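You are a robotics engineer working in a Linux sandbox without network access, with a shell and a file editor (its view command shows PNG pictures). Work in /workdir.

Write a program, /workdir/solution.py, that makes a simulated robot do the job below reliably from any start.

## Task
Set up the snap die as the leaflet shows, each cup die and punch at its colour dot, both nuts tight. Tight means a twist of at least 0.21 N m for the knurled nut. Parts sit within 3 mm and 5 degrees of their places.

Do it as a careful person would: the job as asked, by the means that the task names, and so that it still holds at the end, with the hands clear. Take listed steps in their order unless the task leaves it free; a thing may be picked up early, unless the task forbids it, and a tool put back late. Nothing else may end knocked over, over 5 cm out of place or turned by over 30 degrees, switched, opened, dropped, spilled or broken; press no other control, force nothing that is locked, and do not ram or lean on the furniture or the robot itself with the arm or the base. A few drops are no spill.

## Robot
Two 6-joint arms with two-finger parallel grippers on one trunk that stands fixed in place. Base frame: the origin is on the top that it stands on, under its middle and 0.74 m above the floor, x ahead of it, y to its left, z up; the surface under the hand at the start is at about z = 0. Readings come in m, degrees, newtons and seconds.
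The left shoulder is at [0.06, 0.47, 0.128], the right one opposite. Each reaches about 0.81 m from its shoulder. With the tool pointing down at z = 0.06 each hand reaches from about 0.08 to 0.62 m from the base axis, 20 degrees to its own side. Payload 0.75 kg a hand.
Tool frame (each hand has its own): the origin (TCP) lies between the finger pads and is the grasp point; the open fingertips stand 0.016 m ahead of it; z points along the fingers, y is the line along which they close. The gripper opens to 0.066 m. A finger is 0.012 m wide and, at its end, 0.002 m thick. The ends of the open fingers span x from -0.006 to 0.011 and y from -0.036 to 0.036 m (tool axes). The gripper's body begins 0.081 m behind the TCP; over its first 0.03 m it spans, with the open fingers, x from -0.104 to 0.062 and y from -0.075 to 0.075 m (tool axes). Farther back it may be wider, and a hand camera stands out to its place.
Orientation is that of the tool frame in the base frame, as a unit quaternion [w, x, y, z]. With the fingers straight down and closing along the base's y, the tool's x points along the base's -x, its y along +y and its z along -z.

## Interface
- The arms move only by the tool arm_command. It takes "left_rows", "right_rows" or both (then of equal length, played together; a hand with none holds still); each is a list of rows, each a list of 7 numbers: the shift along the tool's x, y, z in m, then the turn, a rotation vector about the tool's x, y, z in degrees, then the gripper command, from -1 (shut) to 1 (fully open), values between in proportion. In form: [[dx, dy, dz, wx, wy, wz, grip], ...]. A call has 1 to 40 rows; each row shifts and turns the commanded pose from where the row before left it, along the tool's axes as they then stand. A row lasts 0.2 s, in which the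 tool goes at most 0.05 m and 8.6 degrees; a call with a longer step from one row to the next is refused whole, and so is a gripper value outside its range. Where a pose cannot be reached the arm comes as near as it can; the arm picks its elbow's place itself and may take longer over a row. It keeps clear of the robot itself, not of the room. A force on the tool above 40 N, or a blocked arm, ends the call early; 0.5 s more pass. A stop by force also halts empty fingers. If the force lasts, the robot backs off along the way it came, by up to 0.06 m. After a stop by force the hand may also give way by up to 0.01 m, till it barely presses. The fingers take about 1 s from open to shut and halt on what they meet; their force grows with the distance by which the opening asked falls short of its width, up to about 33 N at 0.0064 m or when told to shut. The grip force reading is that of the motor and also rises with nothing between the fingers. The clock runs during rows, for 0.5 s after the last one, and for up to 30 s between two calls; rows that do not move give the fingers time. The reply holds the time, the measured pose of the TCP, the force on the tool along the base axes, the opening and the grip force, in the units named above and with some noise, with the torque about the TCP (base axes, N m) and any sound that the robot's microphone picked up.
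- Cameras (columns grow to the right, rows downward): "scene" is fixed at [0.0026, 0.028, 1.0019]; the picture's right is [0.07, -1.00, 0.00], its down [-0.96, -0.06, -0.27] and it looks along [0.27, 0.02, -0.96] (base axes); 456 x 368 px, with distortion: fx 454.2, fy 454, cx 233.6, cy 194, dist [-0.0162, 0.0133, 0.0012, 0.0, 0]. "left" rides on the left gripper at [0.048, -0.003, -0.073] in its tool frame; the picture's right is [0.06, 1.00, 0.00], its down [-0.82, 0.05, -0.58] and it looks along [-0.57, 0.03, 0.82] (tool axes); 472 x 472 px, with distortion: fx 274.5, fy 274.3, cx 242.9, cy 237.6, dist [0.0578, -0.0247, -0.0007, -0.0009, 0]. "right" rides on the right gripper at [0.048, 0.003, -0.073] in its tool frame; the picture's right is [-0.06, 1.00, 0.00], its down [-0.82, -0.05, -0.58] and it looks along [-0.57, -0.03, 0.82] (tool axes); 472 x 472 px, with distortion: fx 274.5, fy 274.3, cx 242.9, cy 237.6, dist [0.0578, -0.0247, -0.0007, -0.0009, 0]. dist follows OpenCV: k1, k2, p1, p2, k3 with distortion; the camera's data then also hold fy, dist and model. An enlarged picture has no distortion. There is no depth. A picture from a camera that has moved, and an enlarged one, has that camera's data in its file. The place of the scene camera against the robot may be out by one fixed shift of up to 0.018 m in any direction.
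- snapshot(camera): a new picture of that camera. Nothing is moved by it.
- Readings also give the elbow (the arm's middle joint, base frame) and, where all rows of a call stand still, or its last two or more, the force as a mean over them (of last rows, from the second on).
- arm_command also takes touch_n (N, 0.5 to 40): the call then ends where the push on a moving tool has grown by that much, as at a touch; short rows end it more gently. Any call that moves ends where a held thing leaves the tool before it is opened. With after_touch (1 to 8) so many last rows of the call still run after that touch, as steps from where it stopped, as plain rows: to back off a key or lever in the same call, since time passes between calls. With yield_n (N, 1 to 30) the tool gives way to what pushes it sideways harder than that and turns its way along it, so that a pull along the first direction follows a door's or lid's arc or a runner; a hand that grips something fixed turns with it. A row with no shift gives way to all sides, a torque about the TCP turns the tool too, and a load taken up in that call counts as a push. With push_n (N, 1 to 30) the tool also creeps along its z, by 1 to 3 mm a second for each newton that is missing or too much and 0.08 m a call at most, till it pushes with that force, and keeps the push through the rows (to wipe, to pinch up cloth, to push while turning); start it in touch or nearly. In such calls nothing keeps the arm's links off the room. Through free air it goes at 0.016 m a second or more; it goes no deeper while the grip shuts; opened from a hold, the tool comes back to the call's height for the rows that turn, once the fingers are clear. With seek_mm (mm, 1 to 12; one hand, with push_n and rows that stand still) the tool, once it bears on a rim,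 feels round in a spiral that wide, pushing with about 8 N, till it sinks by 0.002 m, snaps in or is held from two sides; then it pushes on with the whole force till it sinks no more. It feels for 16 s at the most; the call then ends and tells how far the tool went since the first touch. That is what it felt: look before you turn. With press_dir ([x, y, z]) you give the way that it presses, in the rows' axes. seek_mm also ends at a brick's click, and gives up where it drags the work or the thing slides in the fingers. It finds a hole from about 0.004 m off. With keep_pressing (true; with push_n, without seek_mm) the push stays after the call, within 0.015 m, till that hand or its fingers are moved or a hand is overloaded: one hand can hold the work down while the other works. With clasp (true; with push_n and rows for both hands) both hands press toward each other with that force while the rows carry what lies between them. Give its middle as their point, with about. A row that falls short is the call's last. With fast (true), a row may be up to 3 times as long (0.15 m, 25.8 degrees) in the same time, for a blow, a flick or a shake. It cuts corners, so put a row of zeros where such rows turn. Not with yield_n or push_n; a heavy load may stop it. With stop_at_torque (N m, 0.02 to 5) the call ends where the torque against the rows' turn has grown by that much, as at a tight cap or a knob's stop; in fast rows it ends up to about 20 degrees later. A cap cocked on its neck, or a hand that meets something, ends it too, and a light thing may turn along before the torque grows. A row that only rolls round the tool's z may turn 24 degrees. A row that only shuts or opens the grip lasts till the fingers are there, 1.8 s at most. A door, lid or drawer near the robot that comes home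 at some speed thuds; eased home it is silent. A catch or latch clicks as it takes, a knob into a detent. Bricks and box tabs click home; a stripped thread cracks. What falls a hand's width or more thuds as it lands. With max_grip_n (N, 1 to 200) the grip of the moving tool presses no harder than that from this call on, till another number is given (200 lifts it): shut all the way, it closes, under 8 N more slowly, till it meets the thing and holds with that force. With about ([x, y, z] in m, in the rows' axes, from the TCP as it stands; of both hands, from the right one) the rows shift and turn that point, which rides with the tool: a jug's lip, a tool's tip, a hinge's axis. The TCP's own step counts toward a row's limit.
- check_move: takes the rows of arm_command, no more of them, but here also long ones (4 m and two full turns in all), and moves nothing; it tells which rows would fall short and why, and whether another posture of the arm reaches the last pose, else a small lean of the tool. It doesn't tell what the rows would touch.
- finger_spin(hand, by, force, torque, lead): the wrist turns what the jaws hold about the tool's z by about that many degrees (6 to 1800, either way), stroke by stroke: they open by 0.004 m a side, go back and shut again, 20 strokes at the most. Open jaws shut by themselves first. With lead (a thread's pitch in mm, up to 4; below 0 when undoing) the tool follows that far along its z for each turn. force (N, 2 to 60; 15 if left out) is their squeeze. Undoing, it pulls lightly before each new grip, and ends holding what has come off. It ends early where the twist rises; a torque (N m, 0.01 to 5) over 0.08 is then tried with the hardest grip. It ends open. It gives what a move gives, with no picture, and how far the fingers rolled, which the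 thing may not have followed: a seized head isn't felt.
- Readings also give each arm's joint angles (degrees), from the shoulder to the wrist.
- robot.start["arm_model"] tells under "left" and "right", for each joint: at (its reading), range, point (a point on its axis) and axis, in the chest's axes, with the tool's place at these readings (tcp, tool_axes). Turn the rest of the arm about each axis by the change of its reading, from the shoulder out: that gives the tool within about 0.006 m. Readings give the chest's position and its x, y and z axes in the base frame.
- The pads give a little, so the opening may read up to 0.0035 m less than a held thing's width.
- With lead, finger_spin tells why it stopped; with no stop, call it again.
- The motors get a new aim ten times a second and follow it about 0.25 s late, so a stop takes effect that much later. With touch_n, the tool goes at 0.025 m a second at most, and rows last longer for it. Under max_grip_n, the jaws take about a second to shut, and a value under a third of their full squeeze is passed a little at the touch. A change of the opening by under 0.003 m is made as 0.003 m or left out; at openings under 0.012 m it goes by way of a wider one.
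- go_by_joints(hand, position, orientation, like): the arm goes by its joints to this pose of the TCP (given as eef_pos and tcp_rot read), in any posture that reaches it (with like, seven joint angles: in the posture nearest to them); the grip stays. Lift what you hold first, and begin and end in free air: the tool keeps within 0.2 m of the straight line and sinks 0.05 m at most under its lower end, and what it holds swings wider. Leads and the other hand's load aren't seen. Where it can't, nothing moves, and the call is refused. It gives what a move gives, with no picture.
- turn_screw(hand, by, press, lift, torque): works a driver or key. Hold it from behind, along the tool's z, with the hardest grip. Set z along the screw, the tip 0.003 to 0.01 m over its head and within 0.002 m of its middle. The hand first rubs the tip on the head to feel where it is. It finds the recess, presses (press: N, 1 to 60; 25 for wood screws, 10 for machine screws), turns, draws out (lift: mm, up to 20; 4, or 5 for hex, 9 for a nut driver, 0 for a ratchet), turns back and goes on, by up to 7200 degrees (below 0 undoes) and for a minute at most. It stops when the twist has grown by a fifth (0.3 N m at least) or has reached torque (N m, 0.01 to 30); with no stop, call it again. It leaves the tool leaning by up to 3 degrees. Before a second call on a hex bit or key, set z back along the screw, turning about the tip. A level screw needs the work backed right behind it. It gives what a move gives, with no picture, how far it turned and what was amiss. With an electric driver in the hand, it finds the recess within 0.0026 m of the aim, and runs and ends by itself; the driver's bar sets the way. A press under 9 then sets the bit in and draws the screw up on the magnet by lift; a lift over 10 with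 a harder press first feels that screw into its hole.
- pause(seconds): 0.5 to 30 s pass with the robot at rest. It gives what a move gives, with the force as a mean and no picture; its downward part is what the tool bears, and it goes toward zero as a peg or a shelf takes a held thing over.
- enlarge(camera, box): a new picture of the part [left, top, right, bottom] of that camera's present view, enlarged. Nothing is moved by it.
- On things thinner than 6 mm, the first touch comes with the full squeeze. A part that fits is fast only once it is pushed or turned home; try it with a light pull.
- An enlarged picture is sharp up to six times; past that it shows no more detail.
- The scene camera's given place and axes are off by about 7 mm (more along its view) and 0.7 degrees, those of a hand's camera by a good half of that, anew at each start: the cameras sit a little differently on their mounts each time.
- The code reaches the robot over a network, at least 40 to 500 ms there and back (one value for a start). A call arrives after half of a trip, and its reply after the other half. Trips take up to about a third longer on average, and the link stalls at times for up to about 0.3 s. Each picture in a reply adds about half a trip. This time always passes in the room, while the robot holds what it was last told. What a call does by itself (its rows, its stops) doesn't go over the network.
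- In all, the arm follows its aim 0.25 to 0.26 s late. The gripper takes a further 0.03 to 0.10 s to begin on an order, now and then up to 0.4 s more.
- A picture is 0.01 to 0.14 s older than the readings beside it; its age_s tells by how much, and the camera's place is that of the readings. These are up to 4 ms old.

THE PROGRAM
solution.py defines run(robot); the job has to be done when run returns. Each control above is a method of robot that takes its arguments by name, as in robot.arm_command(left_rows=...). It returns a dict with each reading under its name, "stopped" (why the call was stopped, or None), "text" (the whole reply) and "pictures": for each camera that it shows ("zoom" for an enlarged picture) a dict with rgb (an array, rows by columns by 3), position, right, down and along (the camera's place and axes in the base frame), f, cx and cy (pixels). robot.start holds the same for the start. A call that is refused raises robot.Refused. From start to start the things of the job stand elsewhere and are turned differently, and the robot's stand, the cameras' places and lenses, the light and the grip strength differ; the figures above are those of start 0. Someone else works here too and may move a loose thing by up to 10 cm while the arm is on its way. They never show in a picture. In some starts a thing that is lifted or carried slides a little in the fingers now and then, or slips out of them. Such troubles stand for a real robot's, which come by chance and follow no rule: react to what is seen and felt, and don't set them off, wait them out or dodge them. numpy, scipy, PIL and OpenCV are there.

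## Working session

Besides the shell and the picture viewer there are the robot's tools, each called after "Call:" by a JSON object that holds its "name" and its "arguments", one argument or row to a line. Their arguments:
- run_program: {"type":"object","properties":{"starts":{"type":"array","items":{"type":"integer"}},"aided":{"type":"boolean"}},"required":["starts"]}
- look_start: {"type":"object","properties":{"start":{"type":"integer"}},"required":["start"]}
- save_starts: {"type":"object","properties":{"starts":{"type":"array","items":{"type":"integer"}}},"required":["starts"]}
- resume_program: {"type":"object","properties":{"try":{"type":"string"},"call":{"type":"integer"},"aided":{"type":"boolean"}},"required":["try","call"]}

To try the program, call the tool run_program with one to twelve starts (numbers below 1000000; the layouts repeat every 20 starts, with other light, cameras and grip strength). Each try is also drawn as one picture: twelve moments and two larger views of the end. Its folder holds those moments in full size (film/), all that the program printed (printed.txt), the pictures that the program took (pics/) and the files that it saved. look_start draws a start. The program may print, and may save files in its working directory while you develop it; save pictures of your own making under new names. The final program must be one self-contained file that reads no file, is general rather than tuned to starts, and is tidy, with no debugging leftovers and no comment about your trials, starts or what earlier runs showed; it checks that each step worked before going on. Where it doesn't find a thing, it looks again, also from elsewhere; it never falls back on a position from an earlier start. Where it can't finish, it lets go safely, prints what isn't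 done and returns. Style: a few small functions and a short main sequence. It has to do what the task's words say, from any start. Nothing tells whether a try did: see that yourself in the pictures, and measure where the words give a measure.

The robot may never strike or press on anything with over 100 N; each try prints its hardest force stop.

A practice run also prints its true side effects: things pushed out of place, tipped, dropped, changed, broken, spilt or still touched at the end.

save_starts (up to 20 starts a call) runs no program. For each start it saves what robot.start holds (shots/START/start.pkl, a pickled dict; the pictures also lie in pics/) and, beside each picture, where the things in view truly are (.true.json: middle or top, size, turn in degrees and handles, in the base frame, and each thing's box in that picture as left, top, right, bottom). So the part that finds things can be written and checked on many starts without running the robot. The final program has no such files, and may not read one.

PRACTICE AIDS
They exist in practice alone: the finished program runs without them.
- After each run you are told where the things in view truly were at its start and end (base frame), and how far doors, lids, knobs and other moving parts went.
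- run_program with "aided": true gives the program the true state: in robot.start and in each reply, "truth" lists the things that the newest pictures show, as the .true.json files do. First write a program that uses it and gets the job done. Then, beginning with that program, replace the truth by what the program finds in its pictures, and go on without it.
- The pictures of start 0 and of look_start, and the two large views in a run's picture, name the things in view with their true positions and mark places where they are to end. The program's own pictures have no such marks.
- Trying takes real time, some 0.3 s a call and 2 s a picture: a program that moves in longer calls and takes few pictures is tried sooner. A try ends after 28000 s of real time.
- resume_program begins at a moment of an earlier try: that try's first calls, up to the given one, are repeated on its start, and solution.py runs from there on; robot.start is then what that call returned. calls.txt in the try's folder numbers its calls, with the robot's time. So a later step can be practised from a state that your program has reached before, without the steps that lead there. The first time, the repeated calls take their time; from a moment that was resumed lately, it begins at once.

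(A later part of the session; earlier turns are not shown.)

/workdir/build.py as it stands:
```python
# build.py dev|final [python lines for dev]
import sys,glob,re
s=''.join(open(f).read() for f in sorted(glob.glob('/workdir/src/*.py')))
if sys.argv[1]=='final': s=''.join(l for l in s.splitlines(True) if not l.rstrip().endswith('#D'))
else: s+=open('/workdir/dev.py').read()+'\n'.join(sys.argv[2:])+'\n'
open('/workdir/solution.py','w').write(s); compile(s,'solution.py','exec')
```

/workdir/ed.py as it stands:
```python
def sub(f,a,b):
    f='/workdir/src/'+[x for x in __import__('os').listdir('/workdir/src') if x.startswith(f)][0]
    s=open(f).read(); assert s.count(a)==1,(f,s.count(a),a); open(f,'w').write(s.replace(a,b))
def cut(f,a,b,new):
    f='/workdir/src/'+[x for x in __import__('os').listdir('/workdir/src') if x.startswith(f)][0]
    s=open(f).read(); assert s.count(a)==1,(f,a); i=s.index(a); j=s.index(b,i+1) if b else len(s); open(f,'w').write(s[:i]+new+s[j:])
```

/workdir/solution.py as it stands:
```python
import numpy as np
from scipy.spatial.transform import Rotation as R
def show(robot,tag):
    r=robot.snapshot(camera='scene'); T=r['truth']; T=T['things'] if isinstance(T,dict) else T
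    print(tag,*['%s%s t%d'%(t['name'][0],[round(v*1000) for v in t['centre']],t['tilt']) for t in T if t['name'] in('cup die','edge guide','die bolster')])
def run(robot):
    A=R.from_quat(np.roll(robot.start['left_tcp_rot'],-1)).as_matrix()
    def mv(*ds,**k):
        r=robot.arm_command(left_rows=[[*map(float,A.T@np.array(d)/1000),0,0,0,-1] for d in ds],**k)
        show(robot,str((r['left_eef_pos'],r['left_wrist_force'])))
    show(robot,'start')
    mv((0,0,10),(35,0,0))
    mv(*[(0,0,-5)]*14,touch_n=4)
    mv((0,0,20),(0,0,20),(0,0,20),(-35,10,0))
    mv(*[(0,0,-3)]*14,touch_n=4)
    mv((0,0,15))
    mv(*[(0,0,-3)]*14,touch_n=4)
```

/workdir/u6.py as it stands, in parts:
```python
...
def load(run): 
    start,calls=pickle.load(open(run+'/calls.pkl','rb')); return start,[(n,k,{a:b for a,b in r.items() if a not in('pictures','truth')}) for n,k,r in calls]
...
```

```bash
cd /workdir; python - <<'E'
import pickle,numpy as np
for run,a,b in (('017_start3',296,349),('017_start6',292,299),('017_start2',238,244)):
    st,C=pickle.load(open(f'runs/{run}/calls.pkl','rb')); last=None
    for i in range(a,b):
        n,k,r=C[i]; T=r.get('truth'); T=(T['things'] if isinstance(T,dict) else T) or []
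        s=' '.join('%s%s t%d'%(t['name'][0],[round(v*1000) for v in t['centre']],t['tilt']) for t in T if t['name'] in('cup die','die bolster'))
        if s!=last: print(run,i+1,n,s)
        last=s
E
```

```text
017_start3 297 snapshot c[307, -12, 33] t0 c[307, -45, 33] t0 c[307, -79, 33] t0 d[315, -45, 57] t0
017_start3 314 arm_command c[305, -9, 38] t24 c[312, -47, 43] t8 c[306, -81, 37] t17 d[315, -46, 57] t0
017_start3 318 arm_command c[305, -9, 38] t24 c[312, -47, 43] t8 c[306, -81, 37] t16 d[315, -46, 57] t0
017_start3 325 arm_command c[305, -9, 38] t24 c[311, -47, 43] t11 c[306, -81, 37] t16 d[315, -46, 57] t0
017_start3 328 arm_command c[305, -9, 38] t24 c[311, -47, 43] t11 c[306, -81, 37] t15 d[315, -46, 57] t0
017_start3 332 arm_command c[305, -9, 38] t24 c[311, -47, 43] t11 c[307, -80, 33] t0 d[315, -46, 57] t0
017_start3 334 arm_command c[305, -9, 38] t24 c[312, -47, 43] t8 c[307, -80, 33] t0 d[315, -46, 57] t0
017_start3 337 arm_command c[305, -9, 38] t23 c[312, -47, 43] t8 c[307, -80, 33] t0 d[315, -46, 57] t0
017_start6 293 snapshot c[307, -11, 33] t0 c[307, -45, 33] t0 c[307, -79, 33] t0 d[315, -45, 57] t0
017_start6 295 arm_command c[306, -11, 33] t0 c[308, -45, 41] t19 c[305, -79, 33] t0 d[313, -45, 57] t0
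017_start6 296 arm_command c[306, -11, 33] t0 c[310, -45, 38] t39 c[305, -79, 33] t0 d[314, -45, 57] t0
017_start2 239 snapshot c[307, 39, 33] t0 c[307, 5, 33] t0 c[307, -29, 33] t0 d[315, 5, 57] t0
017_start2 241 arm_command c[323, 29, 41] t90 c[308, 6, 33] t1 c[307, -24, 38] t39 d[315, 5, 57] t0
017_start2 242 arm_command c[323, 28, 41] t90 c[320, -1, 33] t1 c[307, -24, 38] t39 d[315, 5, 57] t0
```

```bash
cd /workdir && wc -l src/*.py dev.py build.py ed.py && cat src/a_shapes.py
```

```text
  235 src/a_shapes.py
  212 src/b_view.py
   79 src/c_model.py
  149 src/d_find.py
  194 src/e_arm.py
  101 src/f_plan.py
  166 src/g_bench.py
  303 src/h_job.py
   61 dev.py
    6 build.py
    6 ed.py
 1512 total
"""Sets up the snap die: cup dies, edge guide, springs, punch plate, punches and nuts.

Lengths are in mm and angles in degrees. The world frame lies on the table under the middle of
the bolster, x away from the robot, y to its left. A pose is a 4 x 4 matrix.
"""
import copy
from collections import namedtuple
from itertools import combinations, islice, permutations, product

import cv2
import numpy as np
from numpy.linalg import inv, norm
from scipy.fft import irfft2, next_fast_len, rfft2
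from scipy.optimize import least_squares
from scipy.spatial.transform import Rotation


# ---------------------------------------------------------------- poses

def pose_of(axes, place):
    pose = np.eye(4)
    pose[:3, :3], pose[:3, 3] = axes, place
    return pose


def motion(amounts):
    """The pose for a shift and a rotation vector, six numbers in all."""
    return pose_of(cv2.Rodrigues(np.radians(np.array(amounts[3:], float)))[0], amounts[:3])


def amounts_of(pose):
    return np.r_[pose[:3, 3], Rotation.from_matrix(pose[:3, :3]).as_rotvec(degrees=True)]


def shift(x=0, y=0, z=0):
    return pose_of(np.eye(3), (x, y, z))


def turn(x=0, y=0, z=0):
    return motion((0, 0, 0, x, y, z))


def apply(pose, points):
    return np.asarray(points, float) @ pose[:3, :3].T + pose[:3, 3]


def gap(pose, goal):
    """The shift and the turn, along the world's axes, that bring pose to goal."""
    return amounts_of(pose_of(goal[:3, :3] @ pose[:3, :3].T, goal[:3, 3] - pose[:3, 3]))


def moved(pose, amounts):
    return pose_of(motion(amounts)[:3, :3] @ pose[:3, :3], pose[:3, 3] + amounts[:3])


def between(start, end, stride, angle=8):
    """Poses on the straight way from start to end, at most stride and angle apart, without the start."""
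    step = amounts_of(inv(start) @ end)
    count = int(max(norm(step[:3]) / stride, norm(step[3:]) / angle)) + 1
    return [start @ motion(step * (index + 1) / count) for index in range(count)]


def ramp(values, zero, one):
    return np.clip((values - zero) / (one - zero), 0, 1)


def slant(pose):
    """The angle between the pose's z and the vertical."""
    return np.degrees(np.arccos(np.clip(pose[2, 2], -1, 1)))


def hand_pose(place, heading, lean=0):
    """Fingers down, the camera looking along heading, the tips leaning that way by lean."""
    return shift(*place) @ turn(z=heading) @ turn(y=180 - lean)


# ---------------------------------------------------------------- shapes

class Solid:
    """An upright cylinder (one radius) or box (two half widths). A flat one is a hole or a mark."""

    def __init__(self, paint, size, bottom, top=None, x=0, y=0):
        top = bottom if top is None else top
        self.paint, self.round, self.flat = paint, np.isscalar(size), top == bottom
        self.middle = np.array([x, y, (bottom + top) / 2])
        self.half = np.r_[np.ones(2) * size, max((top - bottom) / 2, .05)]

    def outline(self, eye):
        """Points on the edges that could show from eye, and the edges' directions."""
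        wide, long, high = self.half
        lines, pieces = [], []
        if self.round:
            angle = np.linspace(0, 2 * np.pi, int(8 + 2.4 * wide), endpoint=False)
            ring = np.c_[np.cos(angle), np.sin(angle), 0 * angle]
            pieces = [(wide * ring + (0, 0, z), np.cross(ring, (0, 0, 1)))
                      for z in ([0] if self.flat else [high, -high])]
            x, y, _ = eye - self.middle
            spread = np.arccos(min(1, wide / max(np.hypot(x, y), 1e-6)))
            if spread > 0 and high > 1:
                lines = [(np.array([wide * np.cos(a), wide * np.sin(a), 0]), 2)
                         for a in np.arctan2(y, x) + np.array([spread, -spread])]
        else:
            lines = [(np.roll((0, a, b), axis) * self.half, axis)
                     for axis, a, b in product(range(3), (1, -1), (1, -1))]
        for middle, axis in lines:
            count = int(max(2, min(self.half[axis] * .7, 10 + self.half[axis] * .2)))
            along = np.tile(np.eye(3)[axis], (count, 1))
            steps = (np.arange(count)[:, None] + .5) / count * 2 - 1
            pieces.append((middle + along * steps * self.half[axis], along))
        return self.middle + np.vstack([p for p, _ in pieces]), np.vstack([d for _, d in pieces])

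    def entry(self, eye, rays, margin=0):
        """How many ray lengths from eye each ray enters the solid; infinite where it misses."""
        start, half, rays = eye - self.middle, self.half + margin, np.ascontiguousarray(rays.T)
        with np.errstate(divide="ignore", invalid="ignore"):
            one, two = (-half - start)[:, None] / rays, (half - start)[:, None] / rays
            near, far = np.minimum(one, two), np.maximum(one, two)
            if self.round:
                a, b = rays[0] ** 2 + rays[1] ** 2, start[:2] @ rays[:2]
                root = np.sqrt(b * b - a * (start[:2] @ start[:2] - half[0] ** 2))
                near[0], far[0] = (-b - root) / a, (-b + root) / a
            near, far = near.max(0), far.min(0)
            return np.where((near < far) & (near > 0), near, np.inf)

    def distance(self, points):
        offset = np.abs(points - self.middle)
        if self.round:
            offset[..., 0], offset[..., 1] = np.hypot(offset[..., 0], offset[..., 1]), 0
        offset -= self.half
        return norm(np.maximum(offset, 0), axis=-1) + np.minimum(offset.max(-1), 0)

    def corners(self):
        return self.middle + self.half * np.array(list(product((1, -1), repeat=3)))

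    def shifted(self, place):
        x, y, z = self.middle + place
        high = 0 if self.flat else self.half[2]
        return Solid(self.paint, self.half[0] if self.round else self.half[:2], z - high, z + high, x, y)


def holes(radius, heights, places, x=0):
    return [Solid("dark", radius, z, x=x, y=y) for z in heights for y in places]


BOARD_TOP, BOLSTER_TOP, PLATE_TOP, POST_TOP = 9, 31, 92, 106
DIE_X, DOT_X, PIN_X = -8, -29, 28
DIE_YS, POST_YS, PIN_YS = (34, 0, -34), (85, -85), (38, -38)
DOTS = np.array([(DOT_X, y, BOLSTER_TOP) for y in DIE_YS], float)

BOLSTER = ([Solid("grey", (40, 105), BOARD_TOP, BOLSTER_TOP)]
           + holes(6.3, [BOLSTER_TOP], DIE_YS, DIE_X)
           + [Solid("dot", 5, BOLSTER_TOP, x=DOT_X, y=y) for y in DIE_YS]
           + [Solid("steel", 3, BOLSTER_TOP, 42, PIN_X, y) for y in PIN_YS]
           + [Solid("steel", 6, BOLSTER_TOP, PLATE_TOP, DIE_X, y) for y in POST_YS]
           + [Solid("steel", 4, PLATE_TOP, POST_TOP - .5, DIE_X, y) for y in POST_YS])


BOARD = Solid("wood", (160, 390), 0, BOARD_TOP, x=30)
HOLDERS = ([Solid("wood", (15, 71), BOARD_TOP, 23, -30, 225), Solid("wood", (15, 75), BOARD_TOP, 49, 70, -260)]
           + [Solid("wood", (25, 4), BOARD_TOP, 17, 120, y) for y in (60, -60)]
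           + [Solid("wood", 5, BOARD_TOP, 19, 70, y) for y in (220, 300)])
SUPPORTS = [BOARD, BOLSTER[0], Solid("steel", (18, 102), 76, PLATE_TOP, DIE_X),
            Solid("wood", (15, 71), BOARD_TOP, 12, -30, 225), *HOLDERS[:4]]
SURROUNDINGS = [([Solid("leaflet", (100, 285), 0, 300, x=100)], shift(197) @ turn(y=28)),
                ([Solid("basket", (170, 130), 0, 100, 45, -538)], np.eye(4))]


def solids_of(kind, colour):
    """A part standing on the origin, a bar lying along y. The first solid is the one to grip."""
    return {
        "cup die": [Solid(colour, 9.8, 10.8, 23.3), Solid("steel", 6, .8, 10.8),
                    Solid("lid", 9.8, 23.4), Solid("lid", 9.1, 25)],
        "punch": [Solid(colour, 10.7, 39.9, 50), Solid("steel", 5.9, 2.3, 39.9), Solid("lid", 4.1, 50.1)],
        "spring": [Solid(colour, 10.1, .4, 44.6)] + holes(6.8, (.3, 44.7), [0]),
        "nut": [Solid(colour, 14.3, 5, 14), Solid(colour, 8, 0, 5)] + holes(4.1, (0, 14), [0]),
        "edge guide": [Solid(colour, (7, 52), 0, 14)] + holes(3.65, (0, 14), PIN_YS),
        "punch plate": [Solid("steel", (18, 102), 0, 16)] + holes(6.5, (0, 16), DIE_YS + POST_YS),
    }[kind]


def floor_under(points):
    return BOARD_TOP * (BOARD.distance(points * (1, 1, 0) + (0, 0, BOARD_TOP / 2)) < 0)


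def distances(things, points):
    """How far each point is from the nearest of the things, each a list of solids with its pose."""
    middle = points.reshape(-1, 3).mean(0)
    reach = norm(points - middle, axis=-1).max() + 40
    nearest = np.full(points.shape[:-1], 99.)
    for solids, pose in things:
        back = inv(pose)
        near = [solid for solid in solids if not solid.flat and solid.distance(apply(back, middle)) < reach]
        local = apply(back, points) if near else None
        for solid in near:
            np.minimum(nearest, solid.distance(local), out=nearest)
    return nearest


class Part:
    """A loose part of the kit; its pose is None while it isn't known."""

    # The height of the grip on it; that of its foot as it meets the seat, is safely on it, is let go and sits.
    LEVELS = {"cup die": (16.5, BOLSTER_TOP, 26.5, 22, 20), "edge guide": (7.5, 43, 37, 32, BOLSTER_TOP),
              "spring": (25, POST_TOP, 70, 33, BOLSTER_TOP), "punch plate": (8, POST_TOP, 82, 76, 76),
              "punch": (42, PLATE_TOP, 72, 58, 53), "nut": (7.5, POST_TOP, 101.5, 96, PLATE_TOP)}

    def __init__(self, kind, colour):
        self.kind, self.colour, self.pose, self.last_place = kind, colour, None, np.zeros(3)
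        self.name = f"{colour} {kind}" if kind in ("cup die", "punch") else kind
        self.grip_level, self.entry_level, self.caught_level, self.release_level, self.seat_level = self.LEVELS[kind]
        self.solids = solids_of(kind, colour)
        self.body = self.solids[0]
        self.width = 2 * self.body.half[0]
        self.points = np.vstack([solid.outline(solid.middle)[0][::2] for solid in self.solids if solid.paint != "dark"])
        self.points[self.points[:, 2] < 2.5, 2] = 0

    def middle(self, pose=None):
        return apply(self.pose if pose is None else pose, self.body.middle)

    def bottom(self, pose):
        return apply(pose, self.points)[:, 2].min()

    def attitudes(self):
        """The ways in which the part can come to rest; for a bar, the level ones."""
        if not self.body.round:
            return [turn(z=yaw) for yaw in range(0, 180, 6)]
        lying = {"cup die": [90], "punch": [83], "spring": [90], "nut": [38, 90]}[self.kind]
        standing = [0] if self.kind == "spring" else [0, 180]
        return ([turn(y=tilt) for tilt in standing]
                + [turn(z=yaw) @ turn(y=tilt) for tilt in lying for yaw in range(0, 360, 20)])

    def tilted(self, pose, x=0, y=0):
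        return pose @ shift(*self.body.middle) @ turn(x, y) @ shift(*-self.body.middle)
```

```bash
cd /workdir && cat src/h_job.py
```

```text
# ---------------------------------------------------------------- handling a part

NUT_GRIP_HEIGHT = 20.5


def close_views(bench, arm, part, tool, jaws):
    """Views of the part from behind and above the hold at tool, one after the other."""
    for back, up, swing in ((35, 45, 0), (35, 55, 50), (35, 55, -50), (35, 90, 0), (0, 45, 0), (0, 90, 40)):
        pose = moved(tool, np.r_[back * tool[:2, 0], up, 0, 0, 0])
        pose = shift(*tool[:3, 3]) @ turn(z=swing) @ shift(*-tool[:3, 3]) @ pose
        if arm.strain(pose) < np.inf and bench.clearance([shift(z=z) @ pose for z in (0, 25, 50)], jaws) > 6:
            bench.go(arm, pose, jaws)
            yield arm.view_of(arm.picture())


def inspect(bench, arm, part, tool):
    """Takes a close look at the part; if it isn't there, sees whether it lies nearby."""
    views = []
    for view in close_views(bench, arm, part, tool, FULL_OPENING):
        views.append(bench.covered(view, part))
        kept = track(view, part, 10)
        found = max([kept._replace(score=kept.score + .06)] + sightings([view], part, part.middle(), 45),
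                    key=lambda sighting: sighting.score)
        note("inspect", found.score, kept.score, truth_error(bench, part, settled(view, part, found.pose))); shot(view, part, found.pose, "inspect")  #D
        if found.score > .55:
            part.pose = settled(view, part, found.pose)
            return
        if len(views) == 3 or len(views) == 2 and found.score < .25:
            break
    part.pose = None
    bench.find(views)
    raise Trouble("it is not where it was")


def pick_up(bench, arm, part, hold):
    bench.go(arm, shift(z=24) @ hold.tool, part.width + PICK_SPARE)
    view = bench.covered(arm.view_of(arm.picture()), part)
    found = track(view, part, 6)
    note("track", found.score, truth_error(bench, part, settled(view, part, found.pose))); shot(view, part, found.pose, "track")  #D
    if found.score > .45:
        part.pose = settled(view, part, found.pose)
    elif found.score < .2:
        raise Trouble("it is not under the hand")
    change = shift(*part.middle() - part.middle(hold.pose)) if part.body.round else part.pose @ inv(hold.pose)
    tool, pose = change @ hold.tool, change @ hold.pose
    arm.reach(shift(z=14) @ tool, (3, 0, 12), 1.2)
    if not arm.line(shift(z=1) @ tool, 6, touch_n=12):
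        raise Trouble("the fingers met something")
    note("grasp", gap(arm.pose(), tool))  #D
    if gap(arm.pose(), tool)[2] < -2:
        arm.line(tool)
    grasp = inv(arm.pose()) @ pose
    centred = (inv(tool) @ pose @ shift(z=part.grip_level))[:3, :3], apply(grasp, (0, 0, part.grip_level)) * (1, 0, 1)
    arm.set_jaws(0)
    if not arm.fits_jaws(part):
        arm.set_jaws(part.width + PICK_SPARE)
        raise Trouble("the grip missed")
    arm.held, part.pose = part, None
    arm.grasp = arm.first_grasp = pose_of(*centred) @ shift(z=-part.grip_level)
    arm.line(shift(z=30) @ arm.pose(), 10)
    note("lifted", arm.opening, amounts_of(arm.grasp)[:3])  #D
    arm.check_grip()


def measure_grasp(arm, view):
    """Sees how the held part sits between the fingers: as it was taken, slid down, or swung."""
    part, tool = arm.held, arm.pose()
    taken = tool @ arm.first_grasp
    pinch = pose_of(hand_pose((0, 0, 0), np.degrees(np.arctan2(-tool[0, 1], tool[1, 1])))[:3, :3],
                    apply(taken, (0, 0, part.grip_level)))
    fits = []
    for swing, slide in [(0, slide) for slide in range(-4, 17, 4)] + list(product((-24, -16, -8, 8, 16, 24), (-5, 0, 5))):
        if part.body.round or abs(swing) < 10:
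            start = pinch @ motion((0, 0, slide, 0, swing, 0)) @ inv(pinch) @ taken
            doubt = np.array((1, .3, 2, .5, 1.2, .5) if part.body.round else (1.5, .3, 2, part.width / 15, 3, .7))
            fit = fit_edges([view], part.solids, start, doubt * np.where(swing, (2, 1, 1, 1, 3, 1), 1), (5, 3, 2, 2), pinch)
            fits.append(fit._replace(merit=fit.merit * (.8 if swing else .92 if slide else 1)))
    fit = max(fits, key=lambda fit: fit.merit)
    note("inhand", fit.share, fit.merit, amounts_of(inv(pinch) @ fit.pose @ inv(taken) @ pinch)); shot(view, part, fit.pose, "inhand")  #D
    if fit.share > .3:
        arm.grasp = inv(tool) @ fit.pose


def held_at(arm, attitude, place):
    """The tool's pose that has the held part at this place, in this attitude."""
    return pose_of(attitude[:3, :3], place) @ inv(arm.grasp)


def foot_level(arm):
    return arm.held.bottom(arm.pose() @ arm.grasp)


def line_up(bench, arm, attitude, place):
    """Brings the held part over a place on the die, by sight."""
    def goal(up=0, back=0):
        return bench.base @ held_at(arm, attitude, place + (-back, 0, up))

    if arm.held.kind == "punch plate":
        arm.travel(goal(20, 55))
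        bench.take_bearings(arm, arm.view_of(arm.picture()))
    arm.travel(goal(12))
    for _ in range(4):
        view = arm.view_of(arm.picture())
        measure_grasp(arm, view)
        bench.take_bearings(arm, view)
        error = gap(arm.pose() @ arm.grasp, goal() @ arm.grasp)
        note("lineup", error, truth_held(bench, arm))  #D
        if norm(error * (1, 1, .25, .5, .5, .7)) < 1.1:
            break
        if error[2] > 4 or norm(error[3:]) > 4:
            arm.approach(goal(10))
        arm.reach(goal(), arm.grasp[:3, 3])
        arm.check_grip()


def lower(arm, level, force):
    """Moves straight down till the held part's foot is at the level or touches something."""
    arm.line(shift(z=level - foot_level(arm)) @ arm.pose(), 5, touch_n=force)
    note("lower", arm.reply["stopped"] is not None, (arm.pose() @ arm.grasp)[:3, 3], np.array(arm.reply[arm.side + "_wrist_force"]))  #D
    arm.check_grip()


def feel_in(arm):
    arm.send([np.zeros(6)] * 2, push_n=10, seek_mm=4, press_dir=list(map(float, -arm.pose()[2, :3])))
    note("seek", (arm.pose() @ arm.grasp)[:3, 3], other_text(arm.reply)[:150])  #D
    arm.check_grip()


def let_go(arm):
    part = arm.held
    part.pose, arm.held = arm.pose() @ arm.grasp, None
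    arm.set_jaws(part.width + RELEASE_SPARE)
    arm.line(shift(z=30) @ arm.pose(), 15)


def insert(bench, arm, attitude, seat):
    """Lowers the held part onto its seat; tells whether it went on. Where it meets a rim it feels its way in,
    or, being long enough to swing in the fingers, tries again a little to one side."""
    part = arm.held
    for x, y in ((0, 0), (0, 0), (1.3, 0), (-1.3, 0), (0, 1.3), (0, -1.3)):
        line_up(bench, arm, attitude, np.array([seat[0] + x, seat[1] + y, part.entry_level + 5]))
        lower(arm, bench.base[2, 3] + part.release_level, 8)
        for _ in range(2):
            if foot_level(arm) > part.caught_level and part.kind != "punch":
                feel_in(arm)
            elif part.caught_level < foot_level(arm) < part.entry_level - 4:
                lower(arm, bench.base[2, 3] + part.release_level, 12)
        if foot_level(arm) <= part.caught_level:
            return True
    return False


def set_down(arm, goal):
    arm.travel(shift(z=25) @ goal @ inv(arm.grasp))
    measure_grasp(arm, arm.view_of(arm.picture()))
    arm.reach(shift(z=7) @ goal @ inv(arm.grasp), within=1)
    lower(arm, arm.held.bottom(goal) - 2, 6)
    let_go(arm)


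def is_seated(bench, arm, part, seat):
    """Looks whether the part sits at its seat, all the way down. If not, its pose is what was seen of it."""
    found = Sighting(0, None)
    for view in islice(close_views(bench, arm, part, shift(z=-30) @ arm.pose(), arm.jaws), 3):
        bench.take_bearings(arm, copy.deepcopy(view))
        bench.covered(view, part)
        place = bench.base @ shift(*seat)
        fit = max((fit_edges([view], part.solids, shift(z=up) @ place, (.4, .4, 3, .7, .7, .7)) for up in (0, 4, 8, 14)),
                  key=lambda fit: fit.merit - .2 * norm(fit.pose[:3, 3] - place[:3, 3]))
        found, error = rate([view], part, fit), gap(place, fit.pose)
        note("seated", fit.share, found.score, error, truth_error(bench, part, place)); shot(view, part, fit.pose, "seated")  #D
        if found.score + fit.share > .8 and norm(error[:2]) < 2.5 and error[2] < 2.5:
            return True
    part.pose = found.pose if found.score > .4 else None
    return False


def stroke(arm, nut, over, angle, squeeze, **options):
    """Takes a fresh grip on the nut and turns it; tells whether the twist rose and ended the stroke."""
    arm.set_jaws(nut.width + PICK_SPARE)
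    arm.roll(-angle / 2 - arm.angles[5])
    arm.reach(over @ turn(z=arm.angles[5] - arm.angles_for(over)[5]), within=1.1)
    arm.set_jaws(nut.width - squeeze)
    if abs(arm.opening - nut.width) > 3:
        raise Trouble("the grip missed it on its post")
    note("  grip", gap(arm.pose(), over)[:3], arm.opening, arm.reply[arm.side + "_gripper_force"], np.array(arm.reply[arm.side + "_ft_torque"]) * 100)  #D
    done = arm.roll(angle, **options)
    note("stroke", arm.angles[5] + angle / 2, arm.reply["stopped"], gap(arm.pose(), over)[:3], arm.opening, np.array(arm.reply[arm.side + "_ft_torque"]) * 100, np.array(arm.reply[arm.side + "_wrist_force"]))  #D
    return not done


def tighten(bench, nut, seat):
    """Runs the nut down with a light grip and twists it tight with a hard one; returns the arm that did it."""
    def over(arm):
        pose = bench.base @ hand_pose(np.add(seat, (0, 0, NUT_GRIP_HEIGHT)), 0)
        return pose @ turn(z=-arm.angles_for(pose)[5])

    arm = min(bench.arms, key=lambda arm: arm.strain(over(arm)))
    bench.go(arm, shift(z=25) @ over(arm), nut.width + PICK_SPARE)
    bench.take_bearings(arm, arm.view_of(arm.picture()))
    arm.reach(over(arm), within=1.1)
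    try:
        for strokes in (8, 2, 2, 2, 2):
            any(stroke(arm, nut, over(arm), 300, 4, stop_at_torque=.1) for _ in range(strokes))
            if all(stroke(arm, nut, over(arm), 100, nut.width, stride=3, stop_at_torque=.3) for _ in range(2)):
                return arm
        raise Trouble("it did not get tight")
    finally:
        arm.set_jaws(nut.width + RELEASE_SPARE)
        arm.line(shift(z=30) @ arm.pose(), 15)


def move_once(bench, part, seat):
    """Takes the part one move nearer to its seat; tells whether it sits there now."""
    move = plan(bench.arms, part, bench.base @ shift(*seat), bench.things(part))
    if move.arm:
        inspect(bench, move.arm, part, move.pick.tool)
    else:
        place = part.middle()
        arm = bench.arms[int(place[1] < 0)]
        inspect(bench, arm, part, hand_pose(place + (0, 0, 20), -60 * arm.sign))
    move = plan(bench.arms, part, bench.base @ shift(*seat), bench.things(part))
    if not move.arm:
        raise Trouble("there is no way to take it and bring it to its place")
    arm = move.arm
    note("move", arm.side, move.to_seat, move.cost, move.pick.tool[:3, 3], move.pick.tool[2, :3], move.place.tool[:3, 3])  #D
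    goal = pose_of((move.place.tool @ inv(move.pick.tool) @ move.pick.pose)[:3, :3], move.place.pose[:3, 3])
    pick_up(bench, arm, part, move.pick)
    if not move.to_seat:
        set_down(arm, goal)
        return False
    if not insert(bench, arm, inv(bench.base) @ goal, seat):
        set_down(arm, move.pick.pose)
        raise Trouble("it did not go in")
    let_go(arm)
    if part.kind == "nut":
        arm = tighten(bench, part, seat)
    if not is_seated(bench, arm, part, seat):
        raise Trouble("it does not sit right")
    return True


def free_hands(bench):
    """After a trouble: notes where a part was lost, and puts down what a hand still holds."""
    for arm in bench.arms:
        if arm.held and arm.fits_jaws(arm.held):
            arm.line(shift(z=-foot_level(arm)) @ arm.pose(), 5, touch_n=6)
            let_go(arm)
        elif arm.held:
            arm.held.last_place, arm.held = arm.pose()[:3, 3], None


def install(bench, part, x, y):
    seat = np.array([x, y, part.seat_level], float)
    for _ in range(9):
        try:
            if part.pose is None:
                bench.search(part)
            part.last_place = part.middle()
            note("==", part.name, part.last_place)  #D
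            if move_once(bench, part, seat):
                bench.loose.remove(part)
                bench.die += [solid.shifted(seat) for solid in part.solids]
                return
        except Trouble as trouble:
            print(f"{part.name}: {trouble}")
            note("TROUBLE", trouble)  #D
            free_hands(bench)
    raise Trouble(f"the {part.name} is not in its place")


def steps(bench):
    """The leaflet's steps in their order: each part with its place."""
    def parts(kind):
        return sorted((part for part in bench.loose if part.kind == kind),
                      key=lambda part: 0 if part.pose is None else -part.pose[1, 3])

    return ([(part, DIE_X, bench.dots[part.colour]) for part in parts("cup die")]
            + [(parts("edge guide")[0], PIN_X, 0)]
            + [(part, DIE_X, y) for part, y in zip(parts("spring"), POST_YS)]
            + [(parts("punch plate")[0], DIE_X, 0)]
            + [(part, DIE_X, bench.dots[part.colour]) for part in parts("punch")]
            + [(part, DIE_X, y) for part, y in zip(parts("nut"), POST_YS)])


def run(robot):
    try: return run_(watch(robot))  #D
    except Exception: note("CRASH", traceback.format_exc()); print("CRASH", traceback.format_exc()[-300:]); return  #D
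    finally: finish()  #D
def run_(robot):  #D
    bench = Bench(robot)
    DEV["bench"] = bench  #D
    try:
        bench.survey()
        for part, x, y in steps(bench):
            if part.kind == DEV.get("stop"): break  #D
            if part.kind not in DEV.get("only", part.kind): continue  #D
            install(bench, part, x, y)
        print("The snap die is set up.")
    except Trouble as trouble:
        print(f"Not finished: {trouble}.")
    for arm in bench.arms:
        bench.park(arm)
```

```bash
cd /workdir && cat src/e_arm.py src/f_plan.py
```

```text
# ---------------------------------------------------------------- the arm

FULL_OPENING, CRUISING_HEIGHT, TRUNK_ROOM = 66, 126, 110

# Friction keeps each joint behind its command by its play; the shoulder's play and sag grow with the reach.
PLAY, SHOULDER_PLAY, SHOULDER_SAG = np.array([.13, .45, .45, .15, .28, .15]), .0017, -.003
LEAST_REVERSAL = np.array([.03, .08, .06, .08, .08, .1])
# For exact work each joint backs off by this much and creeps in again, always from the same side.
BACK_OFF = np.array([.35, .8, .6, -.5, -.7, .6])


class Trouble(Exception):
    """A step has not worked out."""


def hand_points(opening):
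    """Points on the fingers and the hand's body in the tool frame, and the room that each should keep."""
    points = []
    for z in (16, 10, 3, -5, -15, -27, -40, -55, -70):
        back = min(16 - z, 68)
        xs = np.linspace(min(-3, -1.5 - .34 * back), max(9, 8.1 + .22 * back), 3 if z > -20 else 5)
        points += product(xs, np.outer((1, -1), opening / 2 + np.array([.05 * back, 2.4 + .4 * back])).ravel(), [z])
    points += product((-25, 0, 25), np.linspace(-76, 76, 13), (-81, -108))
    points += product((42, 53, 64), (-12, 0, 12), (-74, -96))
    points += product((-104, -82, -60), (-25, 0, 25), (-105, -150))
    points += product((-40, 40), (-40, 0, 40), (-140, -180, -220))
    points = np.array(points)
    return points, np.clip((10 - points[:, 2]) * .08, 0, 7)


def camera_pose(picture):
    axes = np.array([picture[name] for name in ("right", "down", "along")]).T
    return pose_of(Rotation.from_matrix(axes).as_matrix(), 1000 * np.array(picture["position"]))


class Arm:
    """One arm with its hand and camera. Poses given to it and by it are true ones, in the world frame;
    its readings and its aim, the pose last commanded, are in the base frame."""

    def __init__(self, robot, side):
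        self.robot, self.side, self.sign = robot, side, 1 if side == "left" else -1
        self.shoulder = 1000 * np.add(robot.start["arm_model"][side]["point"][1], robot.start["chest position"])
        self.calibration = Calibration(self.shoulder)
        self.take_in(robot.start)
        self.ways, self.trim = np.zeros(6), np.zeros(6)
        self.aim = self.reading_at(self.angles + self.lead(self.angles) / 2)
        self.mount, self.white = inv(self.reading) @ camera_pose(robot.start["pictures"][side]), 1
        self.jaws, self.held, self.grasp, self.first_grasp = FULL_OPENING, None, None, None

    def take_in(self, reply):
        axes = Rotation.from_quat(np.roll(reply[f"{self.side}_tcp_rot"], -1)).as_matrix()
        self.reading = pose_of(axes, 1000 * np.array(reply[f"{self.side}_eef_pos"]))
        self.angles = joints_for(self.shoulder, self.reading)
        self.opening = 1000 * reply[f"{self.side}_grip_width"]
        self.reply = reply  #D

    def pose(self):
        return self.calibration.true_pose(self.reading)

    def angles_for(self, pose):
        return joints_for(self.shoulder, self.calibration.reading_for(pose))

    def reading_at(self, angles):
        return links_for(self.shoulder, angles)[-1]

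    def strain(self, pose):
        """How awkward the pose is for this arm: 0 when easy, infinite when out of reach."""
        reading = self.calibration.rough_reading(pose)
        angles, wrist = joints_for(self.shoulder, reading), apply(reading, (0, 0, -HAND))
        from_trunk = norm(np.linspace(self.shoulder[:2], wrist[:2], 16), axis=1).min() - TRUNK_ROOM
        spare = np.r_[np.minimum(angles - JOINT_LOW, JOINT_HIGH - angles), from_trunk]
        return np.inf if spare.min() < 0 else (ramp(spare, np.array([20, 12, 35, 50, 12, 30, 30]), 0) ** 2).sum()

    def send(self, steps, **options):
        """Plays the steps and keeps track of the aim; tells whether they ran to their end."""
        grip = 2 * self.jaws / FULL_OPENING - 1
        for first in range(0, len(steps), 40):
            rows = [[*map(float, np.r_[step[:3] / 1000, step[3:], grip])] for step in steps[first:first + 40]]
            reply = self.robot.arm_command(**{f"{self.side}_rows": rows}, **options)
            self.take_in(reply)
            for step in steps[first:first + 40]:
                self.aim = self.aim @ motion(step)
            if reply["stopped"] or "seek_mm" in options or "out of reach" in reply["text"]:
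                touched = "row's line" in str(reply["stopped"])
                self.aim = shift(z=self.reading[2, 3] - self.aim[2, 3]) @ self.aim if touched else self.reading
                self.ways = np.zeros(6)
                return False
        return True

    def lead(self, angles):
        """How far each joint's command has to run ahead of it."""
        shoulder = np.eye(6)[1] * norm((self.reading_at(angles)[:3, 3] - self.shoulder)[:2])
        return self.trim + SHOULDER_SAG * shoulder + self.ways * (PLAY + SHOULDER_PLAY * shoulder)

    def follow(self, *legs, **options):
        """Follows the legs, each a list of joint angles. Where a joint reverses, its command leaps the play."""
        last, furthest, commands = self.angles, self.angles, []
        for leg in legs:
            for index, angles in enumerate(leg):
                ways = np.where(abs(angles - furthest) > LEAST_REVERSAL, np.sign(angles - furthest), self.ways)
                furthest = np.where((angles - furthest) * ways > 0, angles, furthest)
                leap, self.ways = index == 0 and (ways != self.ways).any(), ways
                commands += [place + self.lead(place) for place in [last] * int(leap) + [angles]]
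                last = angles
        aims = [self.aim]
        for command in commands:
            aims += between(aims[-1], self.reading_at(command), 48, 8.3)
        return self.send([amounts_of(inv(a) @ b) for a, b in zip(aims, aims[1:])], **options)

    def leg(self, start, end, stride=25):
        """The joint angles along the straight line between two sets of them."""
        return [joints_for(self.shoulder, reading)
                for reading in between(self.reading_at(start), self.reading_at(end), stride, 7)]

    def line(self, goal, stride=25, **options):
        return self.follow(self.leg(self.angles, self.angles_for(goal), stride), **options)

    def approach(self, goal, *legs, learning=.5):
        """Goes along the legs and creeps up to the goal, in free air; learns from where the joints come to rest."""
        end = self.angles_for(goal)
        creep = np.linspace(end - BACK_OFF, end, 7)
        if not self.follow(*legs, self.leg(legs[-1][-1] if legs else self.angles, creep[0]), creep[1:]):
            self.check_grip()
            raise Trouble("the arm was stopped on its way")
        self.trim = self.trim + learning * np.clip(end - self.angles, -1.5, 1.5)

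    def reach(self, goal, point=(0, 0, 0), within=.8):
        """Brings the tool, and above all this point of it, to the goal."""
        for learning in (.6, .5, .4, .3):
            error = gap(self.pose() @ shift(*point), goal @ shift(*point))
            note("  reach", error, self.trim, quiet=True)  #D
            if norm(error * (1, 1, .25, .5, .5, .7)) < within:
                break
            self.approach(goal, learning=learning)

    def lowest(self, pose):
        points = hand_points(FULL_OPENING)[0]
        if self.held:
            points = np.vstack([points, apply(self.grasp, self.held.points)])
        return apply(pose, points)[:, 2].min()

    def raised(self, pose):
        """The pose moved straight up toward the cruising height, as far as the arm reaches."""
        for rise in np.arange(CRUISING_HEIGHT - self.lowest(pose), 0, -8):
            if self.strain(shift(z=rise) @ pose) < np.inf:
                return shift(z=rise) @ pose
        return pose

    def travel(self, goal, jaws=None):
        """Rises, sets the jaws, goes over everything by the joints and comes down to the goal."""
        if jaws not in (None, self.jaws):
            if self.lowest(self.pose()) < CRUISING_HEIGHT - 10:
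                self.line(self.raised(self.pose()), 35)
            self.jaws = jaws
        first, last = (self.angles_for(self.raised(pose)) for pose in (self.pose(), goal))
        over = np.linspace(first, last, 30)
        for angles in over:
            reading = self.reading_at(angles)
            missing = max(0, CRUISING_HEIGHT - self.lowest(self.calibration.true_pose(reading)))
            angles[1] -= np.degrees(missing / norm((reading[:3, 3] - self.shoulder)[:2]))
        poses = [self.reading_at(angles) for angles in over]
        legs = [amounts_of(inv(a) @ b) for a, b in zip(poses, poses[1:])]
        marks = np.cumsum([0] + [max(norm(leg[:3]) / (30 if self.held else 40), norm(leg[3:]) / 7.5, 1e-6) for leg in legs])
        stops = np.linspace(0, marks[-1], int(marks[-1]) + 2)[1:]
        self.approach(goal, self.leg(self.angles, over[0], 30),
                      np.array([np.interp(stops, marks, column) for column in over.T]).T, learning=.8)

    def roll(self, angle, stride=23.9, **options):
        """Turns the wrist's last joint alone."""
        count, self.ways[5] = int(abs(angle) / stride) + 1, np.sign(angle)
        return self.send([np.r_[np.zeros(5), angle / count]] * count, **options)

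    def set_jaws(self, opening):
        self.jaws = opening
        self.send([np.zeros(6)])

    def fits_jaws(self, part):
        return part.width - 5 < self.opening < part.width + 6

    def check_grip(self):
        if self.held and not self.fits_jaws(self.held):
            raise Trouble("it slipped out of the fingers")

    def picture(self):
        picture = self.robot.snapshot(camera=self.side)["pictures"][self.side]
        return dict(picture, reading=self.reading, opening=self.opening)

    def view_of(self, picture):
        tool = self.calibration.true_pose(picture["reading"])
        view = View(picture, tool @ self.mount, self.white)
        view.mask_fingers(tool, picture["opening"])
        return view


# ---------------------------------------------------------------- choosing grips

PICK_SPARE, RELEASE_SPARE = 14, 10
Hold = namedtuple("Hold", "cost tool pose")
Move = namedtuple("Move", "cost arm pick place to_seat")


def grips_on(part):
    """Tool poses in the part's frame, each under a name; grips of one name sit alike in the hand."""
    pinch, pitches = shift(x=-3, z=-12), np.arange(-180, 180, 7.5)
    if part.body.round:
        sides = [(0, turn(z=spin)) for spin in range(0, 360, 10)]
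    else:
        rolls = {"edge guide": (0, 90), "punch plate": (0, 15, -15)}[part.kind]
        sides = [((roll, spin), turn(y=roll) @ turn(z=spin)) for roll in rolls for spin in (90, -90)]
    return ([(name, pitch) for name, _ in sides for pitch in pitches],
            np.array([shift(z=part.grip_level) @ side @ turn(y=180 - pitch) @ pinch
                      for _, side in sides for pitch in pitches]))


def holds_at(arm, part, pose, things, rise, spare):
    """The best hold under each grip's name for this arm on the part at pose. The hand has to reach it and the
    rise above it, and to be clear of the things on its way down, with the jaws wider than the part by spare."""
    names, grips = grips_on(part)
    facing, options, holds = arm.reading[:3, 1], [], {}
    for name, tool in zip(names, pose @ grips):
        if tool[2, 2] < (-.62 if tool[2, 3] < 50 else -.35) and abs(tool[2, 1]) < .45:
            tool = shift(z=min(3, 5 * abs(tool[2, 0]))) @ tool
            cost = max(arm.strain(tool), arm.strain(shift(z=rise) @ tool))
            cost += 5 * (1 + tool[2, 2]) + 4 * tool[2, 1] ** 2 + 3 * max(0, tool[2, 0]) + .05 * (1 - tool[:3, 1] @ facing)
            options.append((cost, name, tool))
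    points, room = hand_points(part.width + spare)
    for cost, name, tool in sorted(options, key=lambda option: option[0]):
        if cost < (holds[name].cost if name in holds else np.inf):
            cloud = apply(tool, points) + np.outer((0, 14, 30, 55, 85), (0, 0, 1))[:, None]
            clear = (distances(things, cloud) - room).min()
            above = (cloud[0, :, 2] - room - floor_under(cloud[0])).min()
            cost += 3 * ramp(clear, 7, -3) ** 2 + 3 * (clear < 0)
            if clear > -3 and above > 0 and cost < (holds[name].cost if name in holds else np.inf):
                holds[name] = Hold(cost, tool, pose)
    return holds


def best_holds(tables):
    """Joins tables of holds, keeping the best under each name."""
    return dict(sorted((entry for table in tables for entry in table.items()), key=lambda entry: -entry[1].cost))


def seat_holds(arm, part, seat, things):
    ways = [np.eye(4)] if part.body.round else [np.eye(4), turn(z=180)]
    if part.kind in ("spring", "edge guide"):
        ways += [part.tilted(way, y=180) for way in ways]
    rise = part.entry_level - part.seat_level + 15
    holds = best_holds(holds_at(arm, part, shift(z=5) @ seat @ way, things, rise, RELEASE_SPARE) for way in ways)
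    return {(side, pitch): hold for (side, pitch), hold in holds.items() if not (part.kind == "punch plate" and side[0])}


def resting_places(part, things):
    """Free places on the board to put the part down on, in each of the ways that could help."""
    headings = [turn(z=yaw) for yaw in range(0, 360, 45)]
    if part.body.round:
        lying = [heading @ turn(y=83 if part.kind == "punch" else 90) for heading in headings]
        attitudes = [np.eye(4)] + (lying if slant(part.pose) > 45 else [])
    elif 45 < slant(part.pose) < 135:
        attitudes = [yaw @ turn(x=end) for yaw in headings for end in (90, -90)] + headings
    else:
        upper = turn(y=180 * (slant(part.pose) > 90))
        attitudes = [yaw @ turn(y=roll) @ upper for yaw in headings
                     for roll in (0, 15, -15)[:3 if abs(part.pose[2, 0]) > .14 else 1]]
    for attitude, side in product(attitudes, (-120, 0, 120)):
        poses = [shift(x, y, BOARD_TOP - part.bottom(attitude)) @ shift(*-part.middle(attitude)[:2])
                 @ attitude for x in (-100, -80, -60, 75) for y in range(side - 45, side + 46, 15)]
        clear = distances(things, np.array([apply(pose, part.points) for pose in poses])).min(1)
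        merit = np.minimum(clear, 38) - [abs(pose[1, 3] - side) * .1 + abs(pose[0, 3] + 85) * .03 for pose in poses]
        if clear[merit.argmax()] > 14:
            yield poses[merit.argmax()]


def cheapest(starts, ends, extra, to_seat):
    """The cheapest move of one arm with one grip from a table of holds to another."""
    return min((Move(hold.cost + ends[arm][name].cost + extra, arm, hold, ends[arm][name], to_seat)
                for arm in starts for name, hold in starts[arm].items() if name in ends[arm]),
               key=lambda move: move.cost, default=Move(np.inf, None, None, None, False))


def plan(arms, part, seat, things):
    """The next move toward the seat: straight there, or by way of a place where the part can be taken anew."""
    def holds(pose):
        return {arm: holds_at(arm, part, pose, things, 35, PICK_SPARE) for arm in arms}

    here, seats = holds(part.pose), {arm: seat_holds(arm, part, seat, things) for arm in arms}
    moves = [cheapest(here, seats, 0, True)]
    if moves[0].cost > 2.5:
        stops = [holds(pose) for pose in resting_places(part, things)]
        onward = [cheapest(stop, seats, 0, True).cost for stop in stops]
        onward = [min([cost] + [cheapest(stop, other, 2.5 + rest, False).cost for other, rest in zip(stops, onward)])
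                  for stop, cost in zip(stops, onward)]
        moves += [cheapest(here, stop, 2.5 + rest, False) for stop, rest in zip(stops, onward)]
    return min(moves, key=lambda move: move.cost)
```

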